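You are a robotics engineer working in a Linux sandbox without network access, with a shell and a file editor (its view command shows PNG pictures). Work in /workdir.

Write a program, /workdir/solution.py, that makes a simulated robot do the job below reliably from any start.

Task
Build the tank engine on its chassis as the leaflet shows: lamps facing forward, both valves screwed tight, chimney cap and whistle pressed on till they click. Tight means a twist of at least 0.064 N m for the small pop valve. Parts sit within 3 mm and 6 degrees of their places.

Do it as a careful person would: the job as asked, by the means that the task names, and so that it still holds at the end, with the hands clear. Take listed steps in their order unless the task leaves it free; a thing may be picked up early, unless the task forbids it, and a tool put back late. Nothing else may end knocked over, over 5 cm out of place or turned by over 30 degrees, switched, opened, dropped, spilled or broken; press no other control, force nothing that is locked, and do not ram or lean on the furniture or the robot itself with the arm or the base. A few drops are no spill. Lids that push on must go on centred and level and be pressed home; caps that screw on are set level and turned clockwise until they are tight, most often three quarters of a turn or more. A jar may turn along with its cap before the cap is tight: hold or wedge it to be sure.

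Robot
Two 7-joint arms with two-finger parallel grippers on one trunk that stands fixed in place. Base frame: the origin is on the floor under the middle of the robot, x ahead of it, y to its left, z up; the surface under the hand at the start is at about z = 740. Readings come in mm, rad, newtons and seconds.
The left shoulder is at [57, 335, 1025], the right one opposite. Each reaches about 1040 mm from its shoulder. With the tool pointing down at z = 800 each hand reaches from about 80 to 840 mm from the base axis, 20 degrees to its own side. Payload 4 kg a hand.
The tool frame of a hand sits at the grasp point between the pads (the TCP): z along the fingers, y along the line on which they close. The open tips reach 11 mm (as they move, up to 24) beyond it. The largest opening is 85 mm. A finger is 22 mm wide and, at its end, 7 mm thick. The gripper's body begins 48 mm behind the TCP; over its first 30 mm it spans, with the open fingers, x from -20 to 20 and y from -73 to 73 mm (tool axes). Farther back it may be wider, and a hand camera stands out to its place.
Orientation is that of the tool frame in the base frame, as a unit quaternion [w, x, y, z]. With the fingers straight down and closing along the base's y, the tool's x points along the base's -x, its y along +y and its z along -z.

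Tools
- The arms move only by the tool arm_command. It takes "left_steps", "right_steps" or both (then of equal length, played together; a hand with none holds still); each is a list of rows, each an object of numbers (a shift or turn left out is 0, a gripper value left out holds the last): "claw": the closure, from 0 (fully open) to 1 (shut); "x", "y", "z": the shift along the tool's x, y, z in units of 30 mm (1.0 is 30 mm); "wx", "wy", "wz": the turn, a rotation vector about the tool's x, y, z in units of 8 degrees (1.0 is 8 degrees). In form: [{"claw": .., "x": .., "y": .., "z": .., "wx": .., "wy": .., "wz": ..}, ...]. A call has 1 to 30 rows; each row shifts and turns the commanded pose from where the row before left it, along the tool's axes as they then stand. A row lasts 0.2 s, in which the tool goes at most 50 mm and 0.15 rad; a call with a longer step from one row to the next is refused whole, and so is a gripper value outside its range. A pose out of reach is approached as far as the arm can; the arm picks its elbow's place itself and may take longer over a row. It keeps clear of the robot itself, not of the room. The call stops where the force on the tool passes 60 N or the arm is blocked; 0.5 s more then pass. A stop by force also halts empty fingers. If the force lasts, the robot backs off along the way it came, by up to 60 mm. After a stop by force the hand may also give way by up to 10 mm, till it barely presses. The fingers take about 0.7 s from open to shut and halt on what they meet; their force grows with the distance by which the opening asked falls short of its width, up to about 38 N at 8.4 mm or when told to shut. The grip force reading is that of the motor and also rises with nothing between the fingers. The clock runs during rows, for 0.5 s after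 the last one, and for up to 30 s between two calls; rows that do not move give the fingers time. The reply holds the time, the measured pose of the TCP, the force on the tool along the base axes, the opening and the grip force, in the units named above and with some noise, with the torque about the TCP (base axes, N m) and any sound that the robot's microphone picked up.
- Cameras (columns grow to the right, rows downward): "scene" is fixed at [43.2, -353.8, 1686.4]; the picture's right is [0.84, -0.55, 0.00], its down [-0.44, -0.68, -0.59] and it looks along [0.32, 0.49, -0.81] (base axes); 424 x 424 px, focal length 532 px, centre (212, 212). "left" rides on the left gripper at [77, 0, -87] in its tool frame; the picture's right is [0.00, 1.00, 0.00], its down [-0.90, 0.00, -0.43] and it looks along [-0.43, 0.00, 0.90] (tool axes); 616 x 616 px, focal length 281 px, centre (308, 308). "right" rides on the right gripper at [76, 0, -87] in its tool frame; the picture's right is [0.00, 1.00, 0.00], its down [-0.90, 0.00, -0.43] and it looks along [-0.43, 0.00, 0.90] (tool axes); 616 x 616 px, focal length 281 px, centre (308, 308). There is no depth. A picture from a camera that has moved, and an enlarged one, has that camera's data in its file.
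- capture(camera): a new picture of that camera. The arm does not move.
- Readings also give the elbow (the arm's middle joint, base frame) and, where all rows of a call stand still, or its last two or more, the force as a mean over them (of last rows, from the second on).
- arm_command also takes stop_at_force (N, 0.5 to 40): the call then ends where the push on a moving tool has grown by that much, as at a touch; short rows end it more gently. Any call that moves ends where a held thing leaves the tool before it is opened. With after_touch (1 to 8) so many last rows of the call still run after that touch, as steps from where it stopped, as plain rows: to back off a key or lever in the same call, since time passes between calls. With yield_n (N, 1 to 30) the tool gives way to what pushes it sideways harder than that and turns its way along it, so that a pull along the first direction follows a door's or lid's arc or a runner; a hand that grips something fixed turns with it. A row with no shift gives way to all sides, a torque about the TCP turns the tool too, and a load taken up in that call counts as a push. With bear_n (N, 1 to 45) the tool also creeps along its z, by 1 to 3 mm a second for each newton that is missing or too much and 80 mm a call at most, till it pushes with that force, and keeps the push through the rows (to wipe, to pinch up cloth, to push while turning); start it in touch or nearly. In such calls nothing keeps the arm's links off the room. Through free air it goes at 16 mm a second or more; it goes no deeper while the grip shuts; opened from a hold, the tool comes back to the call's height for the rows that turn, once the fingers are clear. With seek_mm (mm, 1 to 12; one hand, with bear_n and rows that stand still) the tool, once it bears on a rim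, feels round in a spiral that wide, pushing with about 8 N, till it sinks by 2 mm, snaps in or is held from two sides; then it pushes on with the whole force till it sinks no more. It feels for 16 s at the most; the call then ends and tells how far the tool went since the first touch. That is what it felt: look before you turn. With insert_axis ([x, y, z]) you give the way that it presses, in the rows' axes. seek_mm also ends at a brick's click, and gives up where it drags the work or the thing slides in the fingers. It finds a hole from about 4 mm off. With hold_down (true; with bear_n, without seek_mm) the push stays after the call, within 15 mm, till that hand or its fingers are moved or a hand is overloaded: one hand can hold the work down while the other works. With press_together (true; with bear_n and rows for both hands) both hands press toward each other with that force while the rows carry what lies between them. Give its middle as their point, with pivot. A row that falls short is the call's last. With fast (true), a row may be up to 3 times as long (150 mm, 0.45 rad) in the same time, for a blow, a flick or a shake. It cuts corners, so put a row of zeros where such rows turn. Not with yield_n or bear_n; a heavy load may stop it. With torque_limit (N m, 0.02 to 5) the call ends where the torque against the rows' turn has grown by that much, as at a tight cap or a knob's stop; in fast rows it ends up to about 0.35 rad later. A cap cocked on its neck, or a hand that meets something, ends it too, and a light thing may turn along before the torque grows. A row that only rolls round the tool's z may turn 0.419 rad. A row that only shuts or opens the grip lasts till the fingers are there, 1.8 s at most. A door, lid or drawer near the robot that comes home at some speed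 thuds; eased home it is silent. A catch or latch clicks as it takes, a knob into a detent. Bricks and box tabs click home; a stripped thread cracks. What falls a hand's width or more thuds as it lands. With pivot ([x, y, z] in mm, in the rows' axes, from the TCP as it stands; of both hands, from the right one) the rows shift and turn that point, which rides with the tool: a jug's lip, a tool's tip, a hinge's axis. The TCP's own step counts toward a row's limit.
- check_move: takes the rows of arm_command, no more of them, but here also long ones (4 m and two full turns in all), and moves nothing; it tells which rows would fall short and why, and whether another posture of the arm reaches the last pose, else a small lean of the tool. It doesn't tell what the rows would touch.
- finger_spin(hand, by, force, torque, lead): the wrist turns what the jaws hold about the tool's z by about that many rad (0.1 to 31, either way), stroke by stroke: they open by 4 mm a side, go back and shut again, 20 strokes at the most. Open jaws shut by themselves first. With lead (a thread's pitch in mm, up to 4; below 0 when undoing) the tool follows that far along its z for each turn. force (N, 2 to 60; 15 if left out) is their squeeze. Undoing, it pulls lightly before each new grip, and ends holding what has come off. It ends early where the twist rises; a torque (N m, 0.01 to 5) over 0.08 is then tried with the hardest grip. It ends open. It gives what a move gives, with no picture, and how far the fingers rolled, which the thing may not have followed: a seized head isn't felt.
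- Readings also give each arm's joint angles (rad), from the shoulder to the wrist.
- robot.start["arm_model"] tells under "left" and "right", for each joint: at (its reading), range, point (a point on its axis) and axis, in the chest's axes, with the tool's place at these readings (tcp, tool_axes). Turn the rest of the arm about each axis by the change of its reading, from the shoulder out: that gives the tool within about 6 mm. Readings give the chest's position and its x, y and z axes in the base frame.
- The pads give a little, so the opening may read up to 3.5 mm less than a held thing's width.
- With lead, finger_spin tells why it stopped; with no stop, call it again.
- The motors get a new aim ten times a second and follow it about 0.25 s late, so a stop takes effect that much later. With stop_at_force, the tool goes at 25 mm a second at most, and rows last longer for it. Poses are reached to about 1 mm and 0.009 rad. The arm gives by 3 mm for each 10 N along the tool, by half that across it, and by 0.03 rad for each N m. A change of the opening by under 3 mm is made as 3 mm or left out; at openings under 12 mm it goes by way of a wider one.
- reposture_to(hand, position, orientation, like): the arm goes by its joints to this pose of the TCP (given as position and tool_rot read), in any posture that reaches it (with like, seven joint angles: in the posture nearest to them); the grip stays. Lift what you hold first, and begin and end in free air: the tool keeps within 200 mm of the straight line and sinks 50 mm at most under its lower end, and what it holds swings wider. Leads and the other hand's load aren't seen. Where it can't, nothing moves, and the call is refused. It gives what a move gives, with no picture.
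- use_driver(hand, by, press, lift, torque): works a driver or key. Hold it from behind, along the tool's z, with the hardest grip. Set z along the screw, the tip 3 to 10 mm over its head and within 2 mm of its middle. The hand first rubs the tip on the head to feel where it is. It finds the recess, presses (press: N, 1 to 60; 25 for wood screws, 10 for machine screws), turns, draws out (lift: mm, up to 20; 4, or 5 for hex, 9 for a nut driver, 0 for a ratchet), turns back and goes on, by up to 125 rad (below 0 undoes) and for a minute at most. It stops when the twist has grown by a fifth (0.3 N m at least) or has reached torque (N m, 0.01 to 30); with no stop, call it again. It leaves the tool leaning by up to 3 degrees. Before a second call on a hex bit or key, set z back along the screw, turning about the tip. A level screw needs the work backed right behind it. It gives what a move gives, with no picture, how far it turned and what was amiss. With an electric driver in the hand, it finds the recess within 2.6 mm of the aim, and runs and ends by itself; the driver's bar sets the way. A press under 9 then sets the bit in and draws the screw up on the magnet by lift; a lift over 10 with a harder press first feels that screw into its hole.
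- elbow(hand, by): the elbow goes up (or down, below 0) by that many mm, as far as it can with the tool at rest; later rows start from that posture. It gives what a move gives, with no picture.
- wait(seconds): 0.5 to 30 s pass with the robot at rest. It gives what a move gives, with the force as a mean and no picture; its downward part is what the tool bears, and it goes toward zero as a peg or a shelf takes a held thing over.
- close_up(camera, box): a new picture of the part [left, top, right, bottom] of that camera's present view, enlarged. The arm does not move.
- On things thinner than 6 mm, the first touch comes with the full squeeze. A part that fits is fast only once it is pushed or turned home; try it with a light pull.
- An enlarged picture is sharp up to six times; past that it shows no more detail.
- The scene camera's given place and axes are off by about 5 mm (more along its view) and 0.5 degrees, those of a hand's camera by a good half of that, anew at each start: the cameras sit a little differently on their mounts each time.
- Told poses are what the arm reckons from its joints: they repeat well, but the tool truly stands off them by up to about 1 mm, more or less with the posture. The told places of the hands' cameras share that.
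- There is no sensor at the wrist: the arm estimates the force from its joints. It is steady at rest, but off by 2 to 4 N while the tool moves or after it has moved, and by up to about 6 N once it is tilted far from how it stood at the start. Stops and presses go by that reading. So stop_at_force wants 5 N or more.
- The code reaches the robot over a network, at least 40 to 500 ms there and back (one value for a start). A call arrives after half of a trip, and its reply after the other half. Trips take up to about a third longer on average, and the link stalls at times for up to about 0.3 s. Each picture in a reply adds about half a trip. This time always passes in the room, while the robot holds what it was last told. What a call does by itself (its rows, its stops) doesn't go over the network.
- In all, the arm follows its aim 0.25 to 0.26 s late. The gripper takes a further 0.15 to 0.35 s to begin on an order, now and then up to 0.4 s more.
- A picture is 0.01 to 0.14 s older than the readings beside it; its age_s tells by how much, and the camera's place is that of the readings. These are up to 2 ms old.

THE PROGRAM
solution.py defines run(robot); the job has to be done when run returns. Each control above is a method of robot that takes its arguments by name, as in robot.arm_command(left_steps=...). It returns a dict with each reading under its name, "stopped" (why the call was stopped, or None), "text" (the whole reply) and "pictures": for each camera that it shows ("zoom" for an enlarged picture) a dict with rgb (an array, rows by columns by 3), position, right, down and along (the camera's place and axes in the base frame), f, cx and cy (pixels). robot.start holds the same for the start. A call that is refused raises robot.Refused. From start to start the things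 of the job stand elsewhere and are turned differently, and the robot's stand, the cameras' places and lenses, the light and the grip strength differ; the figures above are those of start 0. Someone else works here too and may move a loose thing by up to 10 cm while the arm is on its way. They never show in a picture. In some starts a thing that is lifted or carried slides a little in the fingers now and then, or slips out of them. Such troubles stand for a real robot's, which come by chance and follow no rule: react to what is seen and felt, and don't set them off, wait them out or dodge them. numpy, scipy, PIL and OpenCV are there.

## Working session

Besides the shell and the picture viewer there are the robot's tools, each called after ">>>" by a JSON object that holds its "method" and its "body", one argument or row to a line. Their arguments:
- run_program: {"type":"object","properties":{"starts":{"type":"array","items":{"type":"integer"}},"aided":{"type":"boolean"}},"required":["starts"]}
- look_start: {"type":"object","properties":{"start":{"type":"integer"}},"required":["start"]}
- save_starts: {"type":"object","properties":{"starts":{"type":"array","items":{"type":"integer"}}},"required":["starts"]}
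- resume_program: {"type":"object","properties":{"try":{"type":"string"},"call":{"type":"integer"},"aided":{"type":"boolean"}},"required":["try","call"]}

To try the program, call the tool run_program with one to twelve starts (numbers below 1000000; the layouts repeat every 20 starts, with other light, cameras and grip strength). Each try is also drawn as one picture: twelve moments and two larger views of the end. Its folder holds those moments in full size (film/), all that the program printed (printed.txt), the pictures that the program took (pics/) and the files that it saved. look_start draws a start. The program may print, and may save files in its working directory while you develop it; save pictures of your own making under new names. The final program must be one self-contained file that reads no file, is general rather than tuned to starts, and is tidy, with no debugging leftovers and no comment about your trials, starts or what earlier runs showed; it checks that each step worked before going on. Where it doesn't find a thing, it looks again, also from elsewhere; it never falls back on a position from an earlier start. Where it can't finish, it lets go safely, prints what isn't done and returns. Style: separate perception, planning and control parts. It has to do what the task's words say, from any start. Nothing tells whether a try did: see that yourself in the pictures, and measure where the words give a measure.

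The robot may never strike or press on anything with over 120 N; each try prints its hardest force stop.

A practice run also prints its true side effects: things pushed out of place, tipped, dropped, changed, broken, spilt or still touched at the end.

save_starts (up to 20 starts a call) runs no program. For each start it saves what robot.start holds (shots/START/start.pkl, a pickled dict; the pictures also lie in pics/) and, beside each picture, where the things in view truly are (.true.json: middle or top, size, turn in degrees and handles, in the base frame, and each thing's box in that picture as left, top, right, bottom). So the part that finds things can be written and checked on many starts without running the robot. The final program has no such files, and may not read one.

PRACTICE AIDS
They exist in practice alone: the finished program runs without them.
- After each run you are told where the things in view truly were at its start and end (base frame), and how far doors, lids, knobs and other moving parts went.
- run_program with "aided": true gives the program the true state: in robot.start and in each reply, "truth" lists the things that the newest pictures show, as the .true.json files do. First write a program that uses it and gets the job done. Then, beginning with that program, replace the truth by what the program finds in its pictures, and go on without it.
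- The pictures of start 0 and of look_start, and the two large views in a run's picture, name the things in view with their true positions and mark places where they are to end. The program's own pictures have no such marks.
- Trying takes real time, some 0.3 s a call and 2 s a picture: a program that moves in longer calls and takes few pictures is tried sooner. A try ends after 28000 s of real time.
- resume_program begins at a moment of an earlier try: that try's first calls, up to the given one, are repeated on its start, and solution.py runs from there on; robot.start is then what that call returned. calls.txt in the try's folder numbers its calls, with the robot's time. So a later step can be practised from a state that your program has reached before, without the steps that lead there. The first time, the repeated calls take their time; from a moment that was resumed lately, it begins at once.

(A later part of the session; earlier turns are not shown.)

>>> {"method": "run_program", "body": {
  "starts": [84,41,42,43,46,49,74,80]
}}

```text
start 84: the program ran to its end; ended at 1433 s after 719 calls; force stops 0; side effects: none; picture: runs/040_start84/film.png
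truly, at the start (base frame, mm): engine chassis middle [465.0, 200.0, 789.0], turned -90.0 degrees; side tank middle [418.0, 500.0, 772.0], turned -90.0 degrees; filler lid middle [364.0, 530.0, 755.0], turned -90.0 degrees; small sandbox middle [388.0, -51.0, 759.0], turned -145.0 degrees; engine headlamp middle [363.0, 47.0, 758.0], turned -93.0 degrees; side tank middle [478.0, 500.0, 772.0], turned -90.0 degrees; filler lid middle [364.0, 475.0, 755.0], turned -90.0 degrees; small sandbox middle [415.0, -100.0, 759.0], turned -90.0 degrees; engine headlamp middle [558.0, 2.0, 758.0], turned 97.0 degrees; smokebox middle [538.0, -79.0, 792.0], turned 108.0 degrees; engine boiler middle [576.0, 224.0, 795.0], turned -89.0 degrees; chimney middle [601.0, -98.0, 767.0], turned -114.0 degrees; brass dome cover middle [635.0, -52.0, 763.0], turned 124.0 degrees; coal bunker middle [620.0, 525.0, 774.0], turned 0.0 degrees; coal load middle [542.0, 512.0, 758.0], turned 0.0 degrees; engine cab middle [625.0, 391.0, 793.0], turned 103.0 degrees
truly, at the end (base frame, mm): engine chassis middle [465.0, 201.0, 789.0], turned -90.0 degrees; side tank middle [423.0, 201.0, 845.0], turned -90.0 degrees; filler lid middle [506.0, 157.0, 868.0], turned -124.0 degrees; small sandbox middle [509.0, 84.0, 832.0], turned -90.0 degrees; engine headlamp middle [507.0, 39.0, 831.0], turned -90.0 degrees; side tank middle [507.0, 201.0, 845.0], turned -90.0 degrees; filler lid middle [422.0, 157.0, 868.0], turned -109.0 degrees; small sandbox middle [421.0, 85.0, 832.0], turned 90.0 degrees; engine headlamp middle [424.0, 39.0, 831.0], turned -90.0 degrees; smokebox middle [465.0, 76.0, 865.0], turned -90.0 degrees; engine boiler middle [465.0, 181.0, 868.0], turned -90.0 degrees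; chimney middle [465.0, 75.0, 916.0], turned -104.0 degrees; brass dome cover middle [465.0, 156.0, 910.0], turned 153.0 degrees; coal bunker middle [465.0, 346.0, 847.0], turned -90.0 degrees; coal load middle [465.0, 346.0, 874.0], turned -90.0 degrees; engine cab middle [465.0, 294.0, 866.0], turned 90.0 degrees
#719 The engine is built.

start 41: the program ran to its end; ended at 182 s after 79 calls; force stops 0; side effects: none; picture: runs/040_start41/film.png
truly, at the start (base frame, mm): engine chassis middle [465.0, 200.0, 789.0], turned -90.0 degrees; side tank middle [418.0, 500.0, 772.0], turned -90.0 degrees; filler lid middle [364.0, 530.0, 755.0], turned -90.0 degrees; small sandbox middle [450.0, -60.0, 759.0], turned -87.0 degrees; engine headlamp middle [380.0, 96.0, 758.0], turned 128.0 degrees; side tank middle [478.0, 500.0, 772.0], turned -90.0 degrees; filler lid middle [375.0, 451.0, 755.0], turned -137.0 degrees; small sandbox middle [415.0, -100.0, 759.0], turned -90.0 degrees; engine headlamp middle [371.0, 42.0, 758.0], turned -47.0 degrees; smokebox middle [579.0, -58.0, 792.0], turned 100.0 degrees; engine boiler middle [605.0, 206.0, 795.0], turned -90.0 degrees; chimney middle [473.0, -16.0, 767.0], turned -27.0 degrees; brass dome cover middle [564.0, 8.0, 763.0], turned -48.0 degrees; coal bunker middle [620.0, 525.0, 774.0], turned 0.0 degrees; coal load middle [524.0, 504.0, 758.0], turned -1.0 degrees; engine cab middle [621.0, 378.0, 793.0], turned 0.0 degrees
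truly, at the end (base frame, mm): engine chassis middle [465.0, 200.0, 789.0], turned -90.0 degrees; side tank middle [418.0, 500.0, 772.0], turned -90.0 degrees; filler lid middle [364.0, 530.0, 755.0], turned -90.0 degrees; small sandbox middle [450.0, -60.0, 759.0], turned -87.0 degrees; engine headlamp middle [380.0, 96.0, 758.0], turned 128.0 degrees; side tank middle [478.0, 500.0, 772.0], turned -90.0 degrees; filler lid middle [375.0, 451.0, 755.0], turned -137.0 degrees; small sandbox middle [415.0, -100.0, 759.0], turned -90.0 degrees; engine headlamp middle [371.0, 42.0, 758.0], turned -47.0 degrees; smokebox middle [579.0, -58.0, 792.0], turned 100.0 degrees; engine boiler middle [605.0, 206.0, 795.0], turned -90.0 degrees; brass dome cover middle [564.0, 8.0, 763.0], turned -48.0 degrees; coal bunker middle [620.0, 525.0, 774.0], turned 0.0 degrees; coal load middle [524.0, 504.0, 758.0], turned -1.0 degrees; cab roof middle [486.0, -159.0, 763.0], turned 159.0 degrees; copper chimney cap middle [682.0, -92.0, 746.0], turned -141.0 degrees
#27 left side tank: the chassis was not found
#79 Not done: left side tank, right side tank, boiler, smokebox,

start 42: the program ran to its end; ended at 1555 s after 820 calls; force stops 0; side effects: none; picture: runs/040_start42/film.png
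truly, at the start (base frame, mm): engine chassis middle [365.0, 200.0, 789.0], turned -90.0 degrees; side tank middle [318.0, 500.0, 772.0], turned -90.0 degrees; filler lid middle [270.0, 525.0, 755.0], turned -128.0 degrees; small sandbox middle [279.0, -38.0, 759.0], turned -168.0 degrees; engine headlamp middle [261.0, 6.0, 758.0], turned 10.0 degrees; side tank middle [409.0, 418.0, 772.0], turned -4.0 degrees; filler lid middle [277.0, 482.0, 755.0], turned 75.0 degrees; small sandbox middle [336.0, -114.0, 759.0], turned -101.0 degrees; engine headlamp middle [392.0, -101.0, 758.0], turned -95.0 degrees; smokebox middle [398.0, -36.0, 792.0], turned -117.0 degrees; engine boiler middle [505.0, 206.0, 795.0], turned -90.0 degrees; chimney middle [263.0, 88.0, 767.0], turned 130.0 degrees; brass dome cover middle [539.0, -122.0, 763.0], turned 146.0 degrees; coal bunker middle [529.0, 517.0, 774.0], turned -154.0 degrees; coal load middle [442.0, 512.0, 758.0], turned 0.0 degrees; engine cab middle [521.0, 378.0, 793.0], turned 0.0 degrees
truly, at the end (base frame, mm): engine chassis middle [365.0, 200.0, 789.0], turned -90.0 degrees; side tank middle [408.0, 200.0, 845.0], turned -90.0 degrees; filler lid middle [407.0, 156.0, 868.0], turned -171.0 degrees; small sandbox middle [321.0, 84.0, 832.0], turned -90.0 degrees; engine headlamp middle [324.0, 38.0, 831.0], turned -90.0 degrees; side tank middle [323.0, 201.0, 845.0], turned -90.0 degrees; filler lid middle [323.0, 156.0, 868.0], turned 51.0 degrees; small sandbox middle [410.0, 84.0, 832.0], turned -90.0 degrees; engine headlamp middle [407.0, 38.0, 831.0], turned -90.0 degrees; smokebox middle [365.0, 74.0, 865.0], turned -90.0 degrees; engine boiler middle [365.0, 180.0, 868.0], turned -90.0 degrees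; chimney middle [365.0, 73.0, 916.0], turned 53.0 degrees; brass dome cover middle [366.0, 155.0, 910.0], turned 151.0 degrees; coal bunker middle [365.0, 346.0, 847.0], turned -90.0 degrees; coal load middle [365.0, 346.0, 874.0], turned -90.0 degrees; engine cab middle [365.0, 293.0, 866.0], turned 90.0 degrees
#656 left sandbox: the sandbox slipped out of the fingers
#820 The engine is built.

start 43: the program ran to its end; ended at 1284 s after 748 calls; force stops 0; side effects: none; picture: runs/040_start43/film.png
truly, at the start (base frame, mm): engine chassis middle [465.0, 250.0, 789.0], turned -90.0 degrees; side tank middle [418.0, 550.0, 772.0], turned -90.0 degrees; filler lid middle [549.0, 497.0, 755.0], turned -134.0 degrees; small sandbox middle [376.0, 169.0, 759.0], turned -63.0 degrees; engine headlamp middle [558.0, 45.0, 758.0], turned -23.0 degrees; side tank middle [478.0, 550.0, 772.0], turned -90.0 degrees; filler lid middle [360.0, 484.0, 755.0], turned -147.0 degrees; small sandbox middle [414.0, 26.0, 759.0], turned 124.0 degrees; engine headlamp middle [628.0, -4.0, 758.0], turned 27.0 degrees; smokebox middle [570.0, -4.0, 792.0], turned -90.0 degrees; engine boiler middle [612.0, 256.0, 795.0], turned -69.0 degrees; chimney middle [412.0, -25.0, 767.0], turned 170.0 degrees; brass dome cover middle [508.0, -51.0, 763.0], turned -26.0 degrees; coal bunker middle [620.0, 575.0, 774.0], turned 0.0 degrees; coal load middle [545.0, 580.0, 758.0], turned 167.0 degrees; engine cab middle [621.0, 428.0, 793.0], turned 0.0 degrees
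truly, at the end (base frame, mm): engine chassis middle [465.0, 250.0, 789.0], turned -90.0 degrees; side tank middle [423.0, 250.0, 845.0], turned -90.0 degrees; filler lid middle [508.0, 206.0, 868.0], turned -79.0 degrees; small sandbox middle [421.0, 135.0, 832.0], turned -90.0 degrees; engine headlamp middle [507.0, 88.0, 831.0], turned -90.0 degrees; side tank middle [507.0, 250.0, 845.0], turned -90.0 degrees; filler lid middle [423.0, 206.0, 868.0], turned -163.0 degrees; small sandbox middle [509.0, 135.0, 832.0], turned -90.0 degrees; engine headlamp middle [423.0, 88.0, 831.0], turned -90.0 degrees; smokebox middle [465.0, 125.0, 865.0], turned -90.0 degrees; engine boiler middle [465.0, 231.0, 868.0], turned -90.0 degrees; chimney middle [465.0, 125.0, 916.0], turned 168.0 degrees; brass dome cover middle [465.0, 206.0, 910.0], turned -9.0 degrees; coal bunker middle [466.0, 396.0, 847.0], turned -90.0 degrees; coal load middle [466.0, 396.0, 874.0], turned 90.0 degrees; engine cab middle [466.0, 343.0, 866.0], turned -90.0 degrees
#203 rear valve: the valve is not where it was
#748 The engine is built.

start 46: the program ran to its end; ended at 1193 s after 687 calls; force stops 0; side effects: none; picture: runs/040_start46/film.png
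truly, at the start (base frame, mm): engine chassis middle [415.0, 150.0, 789.0], turned -90.0 degrees; side tank middle [368.0, 450.0, 772.0], turned -90.0 degrees; filler lid middle [314.0, 480.0, 755.0], turned -90.0 degrees; small sandbox middle [324.0, -17.0, 759.0], turned 40.0 degrees; engine headlamp middle [335.0, -66.0, 758.0], turned 56.0 degrees; side tank middle [428.0, 450.0, 772.0], turned -90.0 degrees; filler lid middle [326.0, 383.0, 755.0], turned 38.0 degrees; small sandbox middle [463.0, -148.0, 759.0], turned 81.0 degrees; engine headlamp middle [522.0, -14.0, 758.0], turned -72.0 degrees; smokebox middle [520.0, -104.0, 792.0], turned -90.0 degrees; engine boiler middle [562.0, 169.0, 795.0], turned 66.0 degrees; chimney middle [462.0, -94.0, 767.0], turned 0.0 degrees; brass dome cover middle [377.0, -123.0, 763.0], turned 76.0 degrees; coal bunker middle [570.0, 475.0, 774.0], turned 0.0 degrees; coal load middle [496.0, 433.0, 758.0], turned 161.0 degrees; engine cab middle [571.0, 328.0, 793.0], turned 0.0 degrees
truly, at the end (base frame, mm): engine chassis middle [415.0, 150.0, 789.0], turned -90.0 degrees; side tank middle [373.0, 150.0, 845.0], turned -90.0 degrees; filler lid middle [457.0, 105.0, 868.0], turned -117.0 degrees; small sandbox middle [371.0, 34.0, 832.0], turned 90.0 degrees; engine headlamp middle [374.0, -12.0, 831.0], turned -90.0 degrees; side tank middle [457.0, 150.0, 845.0], turned -90.0 degrees; filler lid middle [373.0, 105.0, 868.0], turned -124.0 degrees; small sandbox middle [459.0, 34.0, 832.0], turned -90.0 degrees; engine headlamp middle [457.0, -12.0, 831.0], turned -90.0 degrees; smokebox middle [416.0, 24.0, 865.0], turned -90.0 degrees; engine boiler middle [415.0, 130.0, 868.0], turned -90.0 degrees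; chimney middle [416.0, 23.0, 916.0], turned 13.0 degrees; brass dome cover middle [415.0, 105.0, 910.0], turned 107.0 degrees; coal bunker middle [415.0, 295.0, 847.0], turned -90.0 degrees; coal load middle [415.0, 296.0, 874.0], turned 90.0 degrees; engine cab middle [416.0, 243.0, 866.0], turned 90.0 degrees
#687 The engine is built.

start 49: the program ran to its end; ended at 1376 s after 725 calls; force stops 0; side effects: none; picture: runs/040_start49/film.png
truly, at the start (base frame, mm): engine chassis middle [515.0, 250.0, 789.0], turned -90.0 degrees; side tank middle [468.0, 550.0, 772.0], turned -90.0 degrees; filler lid middle [485.0, 458.0, 755.0], turned -90.0 degrees; small sandbox middle [467.0, 29.0, 759.0], turned -11.0 degrees; engine headlamp middle [622.0, 53.0, 758.0], turned -13.0 degrees; side tank middle [528.0, 550.0, 772.0], turned -90.0 degrees; filler lid middle [414.0, 525.0, 755.0], turned -90.0 degrees; small sandbox middle [428.0, 185.0, 759.0], turned -87.0 degrees; engine headlamp middle [517.0, -9.0, 758.0], turned 91.0 degrees; smokebox middle [605.0, 0.0, 792.0], turned 114.0 degrees; engine boiler middle [655.0, 256.0, 795.0], turned -90.0 degrees; chimney middle [468.0, -45.0, 767.0], turned -34.0 degrees; brass dome cover middle [525.0, -55.0, 763.0], turned -90.0 degrees; coal bunker middle [670.0, 575.0, 774.0], turned 0.0 degrees; coal load middle [590.0, 547.0, 758.0], turned -12.0 degrees; engine cab middle [690.0, 433.0, 793.0], turned 114.0 degrees
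truly, at the end (base frame, mm): engine chassis middle [515.0, 250.0, 789.0], turned -90.0 degrees; side tank middle [557.0, 250.0, 845.0], turned -90.0 degrees; small sandbox middle [559.0, 134.0, 832.0], turned 90.0 degrees; engine headlamp middle [473.0, 88.0, 831.0], turned -89.0 degrees; side tank middle [473.0, 250.0, 845.0], turned -90.0 degrees; filler lid middle [473.0, 206.0, 868.0], turned -123.0 degrees; small sandbox middle [471.0, 134.0, 832.0], turned -89.0 degrees; engine headlamp middle [557.0, 88.0, 831.0], turned -90.0 degrees; smokebox middle [515.0, 125.0, 865.0], turned -90.0 degrees; engine boiler middle [515.0, 231.0, 868.0], turned -90.0 degrees; chimney middle [516.0, 125.0, 916.0], turned -12.0 degrees; brass dome cover middle [515.0, 205.0, 910.0], turned -52.0 degrees; coal bunker middle [515.0, 396.0, 847.0], turned -90.0 degrees; coal load middle [515.0, 396.0, 874.0], turned -90.0 degrees; engine cab middle [515.0, 343.0, 866.0], turned 90.0 degrees; cab roof middle [515.0, 344.0, 917.0], turned -90.0 degrees
#725 The engine is built.

start 74: the program ran to its end; ended at 1386 s after 714 calls; force stops 0; side effects: none; picture: runs/040_start74/film.png
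truly, at the start (base frame, mm): engine chassis middle [515.0, 200.0, 789.0], turned -90.0 degrees; side tank middle [468.0, 500.0, 772.0], turned -90.0 degrees; filler lid middle [414.0, 530.0, 755.0], turned -90.0 degrees; small sandbox middle [411.0, -62.0, 759.0], turned 109.0 degrees; engine headlamp middle [455.0, -80.0, 758.0], turned -168.0 degrees; side tank middle [528.0, 500.0, 772.0], turned -90.0 degrees; filler lid middle [428.0, 485.0, 755.0], turned -57.0 degrees; small sandbox middle [464.0, -119.0, 759.0], turned -177.0 degrees; engine headlamp middle [430.0, 12.0, 758.0], turned -120.0 degrees; smokebox middle [589.0, -73.0, 792.0], turned -29.0 degrees; engine boiler middle [630.0, 225.0, 795.0], turned -98.0 degrees; chimney middle [422.0, -124.0, 767.0], turned -154.0 degrees; brass dome cover middle [412.0, 140.0, 763.0], turned -51.0 degrees; coal bunker middle [670.0, 525.0, 774.0], turned 0.0 degrees; coal load middle [590.0, 457.0, 758.0], turned 24.0 degrees; engine cab middle [671.0, 378.0, 793.0], turned 0.0 degrees
truly, at the end (base frame, mm): engine chassis middle [515.0, 200.0, 789.0], turned -90.0 degrees; side tank middle [558.0, 200.0, 845.0], turned -90.0 degrees; filler lid middle [557.0, 156.0, 868.0], turned -122.0 degrees; small sandbox middle [559.0, 84.0, 832.0], turned 90.0 degrees; engine headlamp middle [474.0, 38.0, 831.0], turned -90.0 degrees; side tank middle [473.0, 200.0, 845.0], turned -90.0 degrees; filler lid middle [473.0, 156.0, 868.0], turned -77.0 degrees; small sandbox middle [471.0, 84.0, 832.0], turned -90.0 degrees; engine headlamp middle [557.0, 38.0, 831.0], turned -90.0 degrees; smokebox middle [516.0, 75.0, 865.0], turned -90.0 degrees; engine boiler middle [515.0, 180.0, 868.0], turned -90.0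 degrees; chimney middle [516.0, 74.0, 916.0], turned -148.0 degrees; brass dome cover middle [514.0, 155.0, 910.0], turned 48.0 degrees; coal bunker middle [515.0, 345.0, 847.0], turned -90.0 degrees; coal load middle [516.0, 345.0, 874.0], turned 90.0 degrees; engine cab middle [515.0, 293.0, 866.0], turned 90.0 degrees
#156 smokebox: the smokebox is not where it was
#714 The engine is built.

start 80: the program ran to its end; ended at 1622 s after 929 calls; force stops 0; side effects: none; picture: runs/040_start80/film.png
truly, at the start (base frame, mm): engine chassis middle [382.0, 237.0, 789.0], turned -92.0 degrees; side tank middle [318.0, 500.0, 772.0], turned -90.0 degrees; filler lid middle [281.0, 507.0, 755.0], turned 27.0 degrees; small sandbox middle [451.0, -75.0, 759.0], turned -178.0 degrees; engine headlamp middle [283.0, -10.0, 758.0], turned -73.0 degrees; side tank middle [378.0, 500.0, 772.0], turned -90.0 degrees; filler lid middle [261.0, 438.0, 755.0], turned -39.0 degrees; small sandbox middle [427.0, -2.0, 759.0], turned 169.0 degrees; engine headlamp middle [277.0, 148.0, 758.0], turned -118.0 degrees; smokebox middle [269.0, 65.0, 792.0], turned 84.0 degrees; engine boiler middle [505.0, 206.0, 795.0], turned -90.0 degrees; chimney middle [320.0, -12.0, 767.0], turned -54.0 degrees; brass dome cover middle [540.0, -31.0, 763.0], turned 34.0 degrees; coal bunker middle [520.0, 525.0, 774.0], turned 0.0 degrees; coal load middle [442.0, 512.0, 758.0], turned 0.0 degrees; engine cab middle [521.0, 378.0, 793.0], turned 0.0 degrees
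truly, at the end (base frame, mm): engine chassis middle [382.0, 237.0, 789.0], turned -92.0 degrees; side tank middle [424.0, 235.0, 845.0], turned -92.0 degrees; filler lid middle [422.0, 191.0, 868.0], turned -12.0 degrees; small sandbox middle [422.0, 119.0, 832.0], turned 88.0 degrees; engine headlamp middle [418.0, 74.0, 831.0], turned -92.0 degrees; side tank middle [340.0, 238.0, 845.0], turned -92.0 degrees; filler lid middle [339.0, 194.0, 868.0], turned -103.0 degrees; small sandbox middle [334.0, 123.0, 832.0], turned 89.0 degrees; engine headlamp middle [335.0, 76.0, 831.0], turned -93.0 degrees; smokebox middle [378.0, 112.0, 865.0], turned -92.0 degrees; engine boiler middle [381.0, 217.0, 868.0], turned -92.0 degrees; chimney middle [379.0, 111.0, 916.0], turned 16.0 degrees; brass dome cover middle [380.0, 192.0, 910.0], turned 52.0 degrees; coal bunker middle [387.0, 382.0, 847.0], turned -92.0 degrees; coal load middle [387.0, 383.0, 874.0], turned -92.0 degrees; engine cab middle [386.0, 330.0, 866.0], turned 88.0 degrees
#92 left side tank: the side tank slipped out of the fingers
#572 roof: the roof slipped out of the fingers
#598 roof: the roof is not where it was
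#770 right sandbox: the sandbox slipped out of the fingers
#929 The engine is built.
```

```bash
cd /workdir && rm -rf dev/src_040 && cp -r src dev/src_040; cat runs/040_start41/printed.txt | head -40; ls runs/040_start41/pics | head -60; cat dev/pics.py; cat dev/tr.py
```

```text
#27 left side tank: the chassis was not found
#79 Not done: left side tank, right side tank, boiler, smokebox,
000_left.json
000_left.png
000_right.json
000_right.png
000_scene.json
000_scene.png
006_left.json
006_left.png
009_left.json
009_left.png
013_left.json
013_left.png
020_right.json
020_right.png
023_right.json
023_right.png
030_left.json
030_left.png
033_left.json
033_left.png
037_left.json
037_left.png
041_left.json
041_left.png
044_left.json
044_left.png
051_right.json
051_right.png
054_right.json
054_right.png
061_left.json
061_left.png
064_left.json
064_left.png
068_left.json
068_left.png
072_left.json
072_left.png
075_left.json
075_left.png
082_right.json
082_right.png
085_right.json
085_right.png
091_left.json
091_left.png
095_left.json
095_left.png
import sys
exec(open('/workdir/dev/tr.py').read())
ims=[]
for a in sys.argv[1:]:
    name,idx=a.split(':'); r=Run(name)
    for i in idx.split(','):
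        i=int(i); im=cv2.resize(cv2.imread(r.files[i]),(440,440),interpolation=cv2.INTER_AREA); cv2.putText(im,'%s %d'%(name[-8:],i%len(r.files)),(4,14),0,.5,(255,0,255),1); ims.append(im)
while len(ims)%3: ims.append(ims[0]*0)
cv2.imwrite('/workdir/view/a.png',np.vstack([np.hstack(ims[i:i+3]) for i in range(0,len(ims),3)]))
exec(open('/workdir/dev/lib.py').read())
KINDS={k.name:k for k in LOOSE_KINDS+(CHASSIS,BOARD,CARD)}
def load_scene(d,s=None):
    s=s or Scene(); seats={x.name:x for x in LEAFLET}
    s.things=[Thing(KINDS[n],T,seats.get(x),*(r[:3]+[0]+r[3:] if len(r)==4 else r)) for n,T,x,*r in d['things']]; s.board=None if d['board'] is None else Thing(BOARD,d['board'])
    s.chassis=next((t for t in s.things if t.kind is CHASSIS),None); s.refused=list(d['refused']); return s
class Run:
    def __init__(s,name):
        s.dir=name if os.path.isdir(name) else sorted(glob.glob('/workdir/runs/%s*'%name))[0]; s.__dict__.update(pickle.load(open(s.dir+'/trace.pkl','rb')))
        s.files=sorted(glob.glob(s.dir+'/pics/*.png'),key=lambda f:int(os.path.basename(f).split('_')[0])); s.files=s.files[len(s.files)-len(s.views):]; s.tints={'left':[],'right':[]}
        for st in s.states[-1:]: s.tints={k:list(a[5]) for k,a in st['arms'].items()}
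    def view(s,i,mount=None):
        d=s.views[i]; p=load(s.files[i]); p['position']=p['position']+d.get('offset',0); v=View(p,d['mount'] if mount is None else mount,[(finger_mesh(round(d['gap'])),d['tool'])],s.tints[d['side']]); v.side=d['side']; v.tool=d['tool']; v.call=i; return v
    def find(s,k):
        f=s.finds[k]; return load_scene(f['scene']),[s.view(i,m) for i,m in zip(f['views'],f['mounts'])],[KINDS[n] for n in f['wanted']],f['zone'],f['tumbled']
    def show(s,k,size=400,crop=1.5,j=0,**kw):
        l=s.log[k]; return draw(s.view(l['views'][j]),[(KINDS[l['name']].mesh,l['pose'])],crop=crop,size=size,others=[(KINDS[n].mesh,T) for n,T in l['others']],**kw)
    def scene(s,k=-1): return load_scene(s.states[k]['scene'])
def desc(mv):
    d=lambda T:'yaw %.0f lean %.0f slant %.0f'%(yaw_of(swing(T[:3,2],-Z)@T@DOWN),angle_between(T[:3,2],-Z),angle_between(T[:3,:3]@(CAMERA_SPOT-20*Z),Z)); g=inverse(mv.thing.pose)@mv.take.tool
    return '%s %s cost %.0f w %.1f take[%.0f %s] leave[%.0f %s] tip %s to %s'%(mv.thing,mv.side,mv.cost,mv.width,mv.take.cost,d(mv.take.tool),mv.leave.cost,d(mv.leave.tool),apply(g,[0,0,finger_tip(mv.width)]).round(1),mv.target.centre.round())
```

```bash
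cd /workdir && cat src/c2_search.py
```

```text
# The range of each material in brightness, red over green and green over blue: logarithms, against the board's wood.
# Further lines for a material cover its highlights and its sides, which mirror the wood.
NEUTRAL = (-0.19, -0.05), (-0.36, -0.17)
PALETTE = [
    (WOOD, (-0.85, 0.25), (-0.05, 0.06), (-0.10, 0.10)),
    (TABLE, (-0.30, 0.25), *NEUTRAL),
    (GREEN, (-2.2, 0.3), (-1.5, -0.2), (-0.2, 0.6)),
    (GREEN, (-1.3, -0.25), (-0.2, 0.02), (0.18, 0.42)),
    (BLACK, (-3.0, -0.4), (-0.18, 0.0), (-0.36, -0.08)),
    (BLACK, (-3.0, -1.25), (-0.1, 0.06), (-0.2, 0.03)),
    (BRASS, (-1.3, 0.6), (0.0, 0.33), (0.24, 1.3)),
    (BRASS, (-0.2, 0.6), (-0.06, 0.1), (0.24, 1.3)),
    (BRASS, (0.28, 0.9), (-0.14, 0.1), (-0.2, 0.3)),
    (COPPER, (-1.5, 0.3), (0.2, 0.8), (-0.05, 0.5)),
    (WHITE, (-0.15, 0.8), *NEUTRAL),
    (WHITE, (-0.75, 0.0), (-0.08, 0.06), (-0.17, 0.05)),
    (RED, (-2.2, -0.3), (0.5, 1.8), (-0.3, 0.4)),
    (GREY, (-1.1, -0.2), *NEUTRAL),
    (STEEL, (-0.9, 0.9), (-0.19, 0.0), (-0.36, -0.1)),
    (BEECH, (-1.3, 0.05), (0.09, 0.25), (-0.03, 0.22)),
    (BROWN, (-2.0, -0.55), (0.04, 0.3), (-0.17, 0.1)),
    (PAPER, (0.0, 0.8), (-0.15, -0.02), (-0.3, -0.12)),
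    (ROUGH, (-3.0, -0.4), (-0.2, 0.3), (-0.36, 0.1)),
]
SOFTNESS = (0.12, 0.04, 0.07)


def likeness(rgb, wood_at, tints):
    """For each material, how well each pixel fits it, from 0 to 1. Colours count against the wood seen in a mask, or before."""
    red, green, blue = np.log(rgb.astype(np.float32) + 12).transpose(2, 0, 1)
    features = green, red - green, green - blue
    warm = wood_at & (abs(features[1] - 0.13) < 0.09) & (abs(features[2] - 0.29) < 0.16) & (green > 4.4)
    if warm.mean() > 0.1:
        wood = [np.median(f[warm]) for f in features]
        tints.append(wood)
    else:
        wood = np.median(tints, 0) if tints else (5.15, 0.13, 0.29)
    layers = np.zeros((ROUGH + 1,) + green.shape, np.float32)
    for material, *ranges in PALETTE:
        match = 1
        for values, middle, (low, high), soft in zip(features, wood, ranges, SOFTNESS):
            beyond = abs(values - np.float32(middle + (low + high) / 2)) - (high - low) / 2
            match = match * np.clip(1 - beyond / soft, 0, 1)
        layers[material] = np.maximum(layers[material], match)
    return layers


class Evidence:
    """The colours of a view, at half its size, beside what the things known so far would show there."""

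    def __init__(self, view, things):
        self.view, self.size = view, view.size // 2
        self.rays = view.rays(np.moveaxis(np.indices(self.size[::-1])[::-1], 0, -1).reshape(-1, 2) * 2 + 1.0)
        self.depth = (TABLE_TOP - view.eye[2]) / np.minimum(self.rays[:, 2], -1e-3)
        self.shown = np.full(len(self.rays), TABLE)
        self.open = np.ones(len(self.rays), bool)
        for mesh, T in view.blockers:
            self.open &= view.cast(mesh, T, self.rays)[1] < 0
        self.things, self.explained = [], None
        self.add(*things)
        wood_at = (self.shown == WOOD) if (self.shown == WOOD).any() else self.open & (self.shown == TABLE)
        small = cv2.resize(view.rgb, tuple(self.size), interpolation=cv2.INTER_AREA)
        self.layers = likeness(small, wood_at.reshape(self.size[::-1]), view.tints).reshape(ROUGH + 1, -1)

    def add(self, *things):
        self.things += things
        for mesh, T in (thing.body for thing in things):
            reach, face = self.view.cast(mesh, T, self.rays)
            nearer = reach < self.depth
            self.depth[nearer], self.shown[nearer], self.explained = reach[nearer], mesh.colours[face[nearer]], None

    def locate(self, points):
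        """The index of each point's pixel, and whether the point is in sight."""
        pixels, depths = self.view.project(points)
        cells = np.clip(pixels / 2, 0, self.size - 1).astype(np.int32)
        index = cells[..., 1] * self.size[0] + cells[..., 0]
        return index, self.view.within(pixels, 0) & self.open[index] & (depths < self.depth[index] + 4)

    def gains(self, points, materials):
        """How much better its material fits each point's pixel than what is known to be there; and whether it is in sight."""
        if self.explained is None:
            self.explained = np.zeros(len(self.rays), np.float32)
            for material in np.unique(self.shown):
                near = cv2.dilate((self.shown == material).astype(np.uint8).reshape(self.size[::-1]), np.ones((3, 3), np.uint8))
                self.explained = np.maximum(self.explained, self.layers[material] * near.ravel())
        index, seen = self.locate(points)
        return (self.layers[materials, index] - self.explained[index]) * seen, seen

    def match(self, kind, T):
        """For a part that is known to be there: how many of its points show in their colour, and how many are in sight."""
        shape, middle = template(kind), apply(T, kind.mesh.middle)
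        index, seen = self.locate(middle + shape.points @ T[:3, :3].T)
        weights = seen * np.maximum(shape.normals @ (unit(self.view.eye - middle) @ T[:3, :3]), 0)
        return np.array([self.layers[shape.materials, index] @ weights, weights.sum()])

    def trimmings(self, kind, T):
        """The same for its knobs and such, as shares of what one view shows of them on average."""
        shape = template(kind)
        trim = (shape.materials != shape.main) & (shape.materials != ROUGH)
        points = apply(T, kind.mesh.middle + shape.points[trim])
        index, seen = self.locate(points)
        facing = (shape.normals[trim] @ T[:3, :3].T * unit(self.view.eye - points)).sum(1)
        weights = (seen & ~self.view.hidden(points, [(kind.mesh, T)], 0.4)) * np.maximum(facing, 0)
        return np.array([self.layers[shape.materials[trim], index] @ weights, weights.sum()]) * 4 / max(trim.sum(), 1)


Template = namedtuple('Template', 'points normals materials main hull area')
COMPASS = np.array([[math.cos(a), math.sin(a)] for a in np.arange(10) * np.pi / 5])


@lru_cache(maxsize=None)
def template(kind):
    """Points on a part, about its middle, in random order. They favour what is seen from all round, and rare materials."""
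    mesh, random, hits = kind.mesh, np.random.default_rng(0), []
    ways = unit(random.normal(size=(60, 3)))
    for way in ways:
        eye = mesh.middle + 20 * mesh.radius * way
        aims = random.uniform(-1, 1, (300, 2)) @ swing(Z, way)[:3, :2].T * mesh.radius + mesh.middle
        reach, face = mesh.cast(eye, aims - eye)
        hits.append(np.column_stack([eye + (aims - eye)[face >= 0] * reach[face >= 0, None] - mesh.middle, face[face >= 0]]))
    hits = np.concatenate(hits)
    materials = mesh.colours[hits[:, 3].astype(int)]
    odds = np.bincount(materials)[materials] ** -0.4
    chosen = hits[random.choice(len(hits), 600, replace=False, p=odds / odds.sum())]
    points, faces = chosen[:, :3], chosen[:, 3].astype(int)
    hull = mesh.corners[np.unique((mesh.corners @ np.concatenate([ways[:20], -ways[:20]]).T).argmax(0))] - mesh.middle
    area = 16 * mesh.radius ** 2 * len(hits) / (60 * 300)
    return Template(points, mesh.normals[faces], mesh.colours[faces], np.bincount(mesh.colours[faces]).argmax(), hull, area)


def halo(kind, turns, middles, item):
    """For parts in many poses: on what share of a line round their outline their main material shows in a view."""
    shape = template(kind)
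    hull = middles[:, None] + shape.hull @ turns.transpose(0, 2, 1)
    outermost = (item.view.project(hull)[0] @ COMPASS.T).argmax(1)
    ring = np.take_along_axis(hull, outermost[..., None], 1) + (4 + 0.08 * kind.mesh.radius) * COMPASS @ item.view.axes[:, :2].T
    steps = np.roll(ring, 1, 1) - ring
    lengths = np.linalg.norm(steps @ item.view.axes[:, :2], axis=2)
    shown = sum(np.maximum(item.gains(ring + t * steps, shape.main)[0], 0) for t in (0.25, 0.75)) / 2
    return (shown * lengths).sum(1) / lengths.sum(1)


def colour_scores(kind, turns, middles, evidence, count, strict=1.0):
    """For parts in many poses: the area (mm2) in a view that their colours explain anew, and that as a share of it all.

    The same colours just outside a part's outline count against it, as far as the score is strict.
    """
    points, normals, materials = (values[:count] for values in template(kind)[:3])
    total, weight, views = np.zeros((3, len(turns)))
    for item in evidence:
        pixels, depths = item.view.project(middles)
        near = np.flatnonzero(item.view.within(pixels, -0.5 * kind.mesh.radius * item.view.f / depths[:, None]))
        facing = np.maximum(np.einsum('ni,nij->nj', unit(item.view.eye - middles[near]), turns[near]) @ normals.T, 0)
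        gains, seen = item.gains(middles[near, None] + points @ turns[near].transpose(0, 2, 1), materials)
        gains, seen = (gains * facing).sum(1), (seen * facing).sum(1)
        hopeful = near[gains > 0]
        total[near] += gains
        total[hopeful] -= 0.7 * strict * halo(kind, turns[hopeful], middles[hopeful], item) * seen[gains > 0]
        weight[near] += seen
        views[near] += seen / np.maximum(facing.sum(1), 1e-6)
    return total / np.maximum(views, 1) * template(kind).area / len(points), total / np.maximum(weight, 0.1 * len(points))


@lru_cache(maxsize=None)
def rests(kind):
    """The turns in which a part can lie on a level surface. The one in which it is laid out comes first."""
    sides = [turn(axis, 90) for axis in {0: [Y], 1: [Y, -Y, X, -X], 2: [Y, X]}[kind.folds]]
    ends = [np.eye(4), turn(X, 180)] * kind.standing
    return np.array(sides + ends if kind is WHISTLE else ends + sides)[:, :3, :3]


def overturned(kind, T):
    """Whether a part lies otherwise than such parts are laid out."""
    return T[2, 2] < (-0.7 if kind in (VALVE, WHISTLE) else 0.8)


def apart(kind, turns, middles, other_turn, other_middle):
    """Roughly how far the ends of parts in these poses are from those of another."""
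    sideways = [np.linalg.norm(turns[..., 0] - sign * other_turn[:, 0], axis=-1) for sign in (1, -1)]
    spun = {0: 0, 1: sideways[0], 2: np.minimum(*sideways)}[kind.folds]
    swung = np.linalg.norm(turns[..., 2] - other_turn[:, 2], axis=-1)
    return np.linalg.norm(middles - other_middle, axis=-1) + 0.7 * kind.mesh.radius * np.maximum(swung, spun)


def square(spot, half):
    return np.array([spot[0] - half, spot[1] - half, spot[0] + half, spot[1] + half])


def colour_candidates(kind, evidence, scene, zone, tumbled, effort):
    """The poses in a zone (x0, y0, x1, y1) that the colours speak most for, by rounds of random trials near the best.

    A part that has tumbled may lie in any way and on top of other things.
    """
    random, mesh, shape = np.random.default_rng(effort), kind.mesh, template(kind)
    feet = np.concatenate([shape.points[:30], shape.hull])
    terrain = scene.terrain().at if tumbled else scene.ground

    def random_turns(n):
        lying = rests(kind)[random.integers(len(rests(kind)) if tumbled else 1, size=n)]
        level = Rotation.from_rotvec(random.uniform(0, 2 * np.pi, (n, 1)) * Z).as_matrix() @ lying
        return np.where(random.random((n, 1, 1)) < 0.4 * tumbled, Rotation.random(n, random).as_matrix(), level)

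    n = effort * int(np.clip((zone[2] - zone[0]) * (zone[3] - zone[1]) / (3 if tumbled else 0.7 * min(mesh.radius, 30)), 3000, 32000))
    turns = random_turns(n)
    middles = np.column_stack([random.uniform(zone[:2], zone[2:], (n, 2)), random.choice([0.0, 2000.0], n)])
    for spread, keep in [(0.5, 40), (0.35, 30), (0.22, 22), (0.13, 16), (0.08, 12), (0.04, 10), (0, 3 + kind.count + 2 * tumbled)]:
        scores, count = np.zeros(len(turns)), 36 if len(turns) == n else 100 if spread > 0.15 else 220
        for batch in batches(len(turns), 2000):
            reach = feet @ turns[batch].transpose(0, 2, 1)
            low, high = ((level(reach + middles[batch, None]) - reach[..., 2]).max(1) for level in (scene.ground, terrain))
            middles[batch, 2] = np.clip(middles[batch, 2], low, np.maximum(low, high))
            scores[batch] = colour_scores(kind, turns[batch], middles[batch], evidence, count, 1 - 1.7 * spread)[0]
        scores[((middles[:, :2] < zone[:2]) | (middles[:, :2] > zone[2:])).any(1)] = 0
        if not tumbled:
            tilt = np.degrees(np.arccos(np.clip(turns[:, 2] @ rests(kind)[0, 2], -1, 1)))
            scores[tilt > np.where(abs(scene.inset(middles)) < mesh.radius, min(35, 700 / mesh.radius), 0.1)] = 0
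        best = []
        while len(best) < keep * (1 + effort) / 2 and scores.max() > 0.01 * shape.area:
            best.append(scores.argmax())
            scores[apart(kind, turns, middles, turns[best[-1]], middles[best[-1]]) < 0.55 * mesh.radius] = 0
            scores[np.linalg.norm(middles - middles[best[-1]], axis=1) < mesh.radius] *= 0.93 if tumbled else 0.75
        if not spread or not best:
            return [pose(turns[i], middles[i] - turns[i] @ mesh.middle) for i in best]
        parents = np.repeat(best, 50)
        noise = random.normal(size=(len(parents), 6)) * spread * random.random((len(parents), 1))
        noise[:, 3:5] *= random.random((len(parents), 1)) < 0.35
        noise[:, 5] += np.pi / 2 * random.integers(4, size=len(parents)) * (random.random(len(parents)) < 0.15)
        noise[::50] = 0
        middles = middles[parents] + noise[:, :3] * min(mesh.radius, 60)
        turns = Rotation.from_rotvec(noise[:, 3:] * [1.5, 1.5, 1]).as_matrix() @ turns[parents]
        fresh = (random.random(len(parents)) < spread) & (np.arange(len(parents)) % 50 > 0)
        turns[fresh] = random_turns(len(parents))[fresh]


def footing(kind, T):
    """The height of the surface on which a part would rest in this pose."""
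    if kind is VALVE:
        return T[2, 3] - VALVE_FLATS / 2
    return T[2, 3] if T[2, 2] > 0.999 else apply(T, kind.mesh.corners)[:, 2].min()


def levelled(kind, T, scene, tolerance=4.0):
    """The pose of a part that lies flat on the board or on the table within so many degrees of T, or None."""
    ups = rests(kind)[:, 2]
    up = ups[np.argmax(ups @ T[2, :3])]
    if kind.folds == 0 and abs(up[2]) < 0.5:
        up = unit(T[2, :3] * [1, 1, 0])
        if kind is VALVE:
            up = apply(turn(Z, 60 * round(math.degrees(math.atan2(up[1], up[0])) / 60)), X)
    middle = apply(T, kind.mesh.middle)
    result = shift(*middle) @ swing(T[:3, :3] @ up, Z) @ shift(*-middle) @ T
    rise = scene.ground(middle) - footing(kind, result)
    flat = abs(T[2, :3] @ up) > math.cos(math.radians(tolerance)) or kind is VALVE and abs(T[2, 2]) < math.sin(math.radians(tolerance))
    return shift(z=rise) @ result if flat and abs(rise) < 3 + 0.15 * tolerance else None


def with_symmetry(kind, T, known):
    """Adds that a round part's turn about its own axis is of no concern."""
    return known + looseness(T, 1e3, (1e3, 1e3, 0.1), T[:3, :3]) if kind.folds == 0 and kind is not VALVE else known


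def lying_loose(kind, T, slack, level):
    """How well a part's pose is known if it may be so many mm off, and if it lies level on the ground or not."""
    rise, tilt = (0.4, 0.3) if level else (0.6 * slack, 2 * slack)
    return with_symmetry(kind, T, looseness(T, (slack, slack, rise), (tilt, tilt, 3 * slack), pivot=apply(T, kind.mesh.middle)))


Sighting = namedtuple('Sighting', 'thing support gain merit')


def neighbours(kind, T, evidence):
    """The bodies of the known things round a part."""
    middle = apply(T, kind.mesh.middle)
    return [thing.body for thing in evidence[0].things
            if np.linalg.norm(thing.middle - middle) < thing.kind.mesh.radius + kind.mesh.radius + 50]


def colour_gain(kind, T, evidence):
    return float(colour_scores(kind, T[None, :3, :3], apply(T, kind.mesh.middle)[None], evidence, 1000)[1][0])


def most_direct(evidence, spot):
    return sorted(evidence, key=lambda item: np.linalg.norm(item.view.project(spot)[0] - item.view.size / 2))[:4]


def tilted_fit(kind, T, views, scene, others, reaches):
    """A fit of a part that may lean on something. If it ends up in the ground, it is done again with that corner on the surface."""
    found = fit(kind.mesh, T, views, lying_loose(kind, T, reaches[0], False), others, reaches[:1] + reaches)
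    corners = apply(found.pose, kind.mesh.corners)
    depths = np.where(scene.inset(corners) > 3, BOARD_TOP, TABLE_TOP) - corners[:, 2]
    if depths.max() < 2.5:
        return found
    T, foot = shift(z=depths.max()) @ found.pose, corners[depths.argmax()] + Z * depths.max()
    known = lying_loose(kind, T, 2 * reaches[0], False) + looseness(T, (1e3, 1e3, 0.4), 1e3, pivot=foot)
    return fit(kind.mesh, T, views, known, others, reaches[:1] + reaches)


def sighted(kind, T, evidence, scene, rough=True):
    """A candidate, rough or already within a few mm, fitted to the edges and judged by them and by its colours."""
    middle, radius, others = apply(T, kind.mesh.middle), kind.mesh.radius, neighbours(kind, T, evidence)
    near = most_direct(evidence, middle)
    views = [item.view for item in near if item.view.within(item.view.project(middle)[0], -radius)]
    reaches = (9, 5, 3, 1.8) if rough and radius > 40 else (4, 2.5, 1.5) if rough else (2.5, 1.5)
    flat, found = levelled(kind, T, scene, 16), []
    if flat is not None:
        found.append(fit(kind.mesh, flat, views, lying_loose(kind, flat, reaches[0], True), others, reaches))
    if flat is None or found[0].support < 0.55 and (scene.inset(middle) < radius or overturned(kind, T)):
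        free = tilted_fit(kind, T, views, scene, others, reaches)
        if flat is None or levelled(kind, free.pose, scene) is None:
            found.append(free._replace(support=0.93 * free.support))
    best = max(found, key=lambda result: result.support)
    support, gain = best.support * min(1, best.shown / 60), colour_gain(kind, best.pose, near)
    return Sighting(Thing(kind, best.pose), support, gain, support + 0.5 * gain)


def scrutiny(thing, evidence):
    """A finer merit: each view is fitted by itself, missing trimmings count against the pose, and one view is not enough."""
    kind, others = thing.kind, neighbours(thing.kind, thing.pose, evidence)
    known, total, shown = with_symmetry(kind, thing.pose, looseness(thing.pose, 0.7, 1, pivot=thing.middle)), 0, 0
    for item in most_direct(evidence, thing.middle):
        found = fit(kind.mesh, thing.pose, [item.view], known, others, (2.5, 1.5))
        matched, due = item.trimmings(kind, found.pose)
        weight = min(found.shown, 100)
        total += weight * (found.support + 0.5 * colour_gain(kind, found.pose, [item]) - 0.5 * max(0.7 * due - matched, 0))
        shown += weight
    return total / max(shown, 150) - 0.1


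def presence(kind, found, evidence):
    """How surely a known part shows as it was fitted, by its edges and its colours."""
    matched, seen = sum(item.match(kind, found.pose) for item in evidence)
    return found.support + 0.5 * matched / max(seen, 1)


def look_alikes(kind, T, tumbled):
    """The same part turned about the middle of its bulk in the ways that leave its outline much as it is."""
    mesh, result = kind.mesh, []
    bulk = mesh.quads[mesh.colours == template(kind).main].reshape(-1, 3)
    size, middle = mesh.high - mesh.low, (bulk.min(0) + bulk.max(0)) / 2
    for R in Rotation.create_group('O').as_matrix():
        other = T @ shift(*middle) @ pose(R) @ shift(*-middle)
        same = [apart(kind, U[:3, :3], middle, other[:3, :3], middle) < 1 for U in [T] + result]
        stays = other[2, :3] @ T[2, :3] > 0.9 if kind.folds else max(abs(T[2, 2]), abs(other[2, 2])) < 0.75
        if not any(same) and (abs(abs(R) @ size - size) < 0.3 * size).all() and (tumbled or stays):
            result.append(other)
    return result


def overlap(first, second):
    """Whether two things would take up the same room: a good share of the smaller lies deep under the skin of the larger."""
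    small, large = sorted((first, second), key=lambda thing: thing.kind.mesh.radius)
    mesh = small.kind.mesh
    if np.linalg.norm(small.middle - large.middle) > mesh.radius + large.kind.mesh.radius:
        return False
    inner = apply(inverse(large.pose) @ small.pose, mesh.middle + 0.7 * template(small.kind).points[:60])
    skin, faces = large.kind.mesh.surface(3.0)
    nearest = np.linalg.norm(inner[:, None] - skin, axis=2).argmin(1)
    return (((inner - skin[nearest]) * large.kind.mesh.normals[faces[nearest]]).sum(1) < 0.5).mean() > 0.35


def possible(thing, scene, terrain):
    """Whether a thing can be where it seems: on its seat, or else resting on something and in the room of nothing else."""
    corners = apply(thing.pose, thing.kind.mesh.corners)
    return bool(scene.seat_under(thing)) or (corners[:, 2] - terrain.at(corners)).min() < 12 \
        and not any(overlap(thing, other) for other in scene.known(scene.board, scene.chassis))


def best_reading(sighting, evidence, scene, margin=0.0):
    """A sighting, or one of its look-alikes with the same side up if that is better by a margin."""
    kind = sighting.thing.kind
    rivals = [sighted(kind, T, evidence, scene) for T in look_alikes(kind, sighting.thing.pose, False)]
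    return max([sighting] + rivals, key=lambda rival: rival.merit + margin * (rival is sighting))


def closest_reading(sighting, evidence, scene):
    """Of a sighting and its look-alikes with any side up, the one that stands up best to scrutiny."""
    kind, best = sighting.thing.kind, sighting._replace(merit=scrutiny(sighting.thing, evidence))
    for _ in range(0 if scene.seat_under(sighting.thing) else 2):
        rivals = [sighted(kind, T, evidence, scene) for T in look_alikes(kind, best.thing.pose, True)]
        rivals = [rival._replace(merit=scrutiny(rival.thing, evidence)) for rival in sorted(rivals, key=lambda rival: -rival.merit)[:6]]
        if all(rival.merit <= best.merit for rival in rivals):
            break
        best = max(rivals, key=lambda rival: rival.merit)
    return best


def nearby(thing, evidence, scene):
    """Sightings of a thing round the spot where it was. A long one that has been pushed lengthwise still half shows at that spot."""
    zone = square(thing.middle, 25 + thing.kind.mesh.radius)
    found = [sighted(thing.kind, T, evidence, scene) for T in colour_candidates(thing.kind, evidence, scene, zone, False, 1)]
    others = scene.known(scene.board, scene.chassis, thing)
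    return [sighting for sighting in found if not any(overlap(sighting.thing, other) for other in others)]


def find_things(scene, views, wanted, zone, tumbled=False, bar=0.78):
    """Looks for the wanted kinds, the large ones first, and notes in the scene those that it is sure of.

    Gives the leads to the rest: the sightings that fell short, the best first.
    """
    evidence, wanted, leads = [Evidence(view, scene.known()) for view in views], list(wanted), []
    for effort in (1, 3) if views else ():
        leads = []
        for kind in sorted(set(wanted), key=lambda kind: (-template(kind).area, kind.name)):
            lost, terrain = [thing for thing in scene.things if thing.kind is kind and thing.lost], scene.terrain()
            candidates = [thing.pose for thing in lost]
            if any(thing.fallen for thing in lost):
                candidates += [scene.place_of(seat) for seat in scene.open_seats(kind)]
            for anyhow in {False, tumbled}:
                candidates += colour_candidates(kind, evidence, scene, zone, anyhow, effort)
            for sighting in sorted((sighted(kind, T, evidence, scene) for T in candidates), key=lambda sighting: -sighting.merit):
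                if kind not in wanted or not possible(sighting.thing, scene, terrain):
                    continue
                if sighting.merit > bar - 0.25:
                    sighting = (closest_reading if tumbled else best_reading)(sighting, evidence, scene)
                if sighting.merit > bar:
                    wanted.remove(kind)
                    scene.note(sighting.thing)
                    for item in evidence:
                        item.add(sighting.thing)
                else:
                    leads.append(sighting)
    return sorted((lead for lead in leads if lead.thing.kind in wanted and lead.merit > 0.4), key=lambda lead: -lead.merit)


def fit_sheet(kind, T, views, others):
    return fit(kind.mesh, T, views, looseness(T, (8, 8, 0.2), (0.02, 0.02, 1.5)), others, (18, 11, 7, 4))


def find_sheet(kind, views, others, near, span):
    """The board or the leaflet, within a span of a spot: first where its material ends all round its outline, then by its edges."""
    evidence, face = [Evidence(view, []) for view in views], np.argmax(kind.mesh.normals[:, 2] * kind.mesh.areas)
    material, corners = {BOARD: (WOOD, rectangle(*BOARD.mesh.high)), CARD: (PAPER, kind.mesh.quads[face])}[kind]
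    sides = list(zip(corners, np.roll(corners, 1, 0)))
    outline = np.concatenate([np.linspace(a, b, 25) for a, b in sides])
    outward = np.repeat([unit((a + b) / 2 - corners.mean(0)) for a, b in sides], 25, 0)
    origins = np.stack(np.meshgrid(*[np.arange(-half, half + 1, 11) for half in span], [0]), -1).reshape(-1, 1, 3) + [*near, TABLE_TOP]
    trials = []
    for yaw in np.arange(-20, 21, 2):
        scores = 0
        for item in evidence:
            (inner, inner_seen), (outer, outer_seen) = (item.locate(apply(turn(Z, yaw), outline + margin * outward) + origins)
                                                        for margin in (-8, 11))
            scores += (item.layers[material, inner] * (1 - item.layers[material, outer]) * inner_seen * outer_seen).sum(1)
        trials.append((scores.max(), shift(*origins[scores.argmax(), 0]) @ turn(Z, yaw)))
    T = max(trials, key=lambda trial: trial[0])[1]
    found = fit_sheet(kind, T, views, others)
    return Thing(kind, found.pose) if found.support > 0.3 else None
```

```bash
cd /workdir && python dev/pics.py 040_start41:0,1,2,3,4,5,6,7,8
```

```text
(no output)
```

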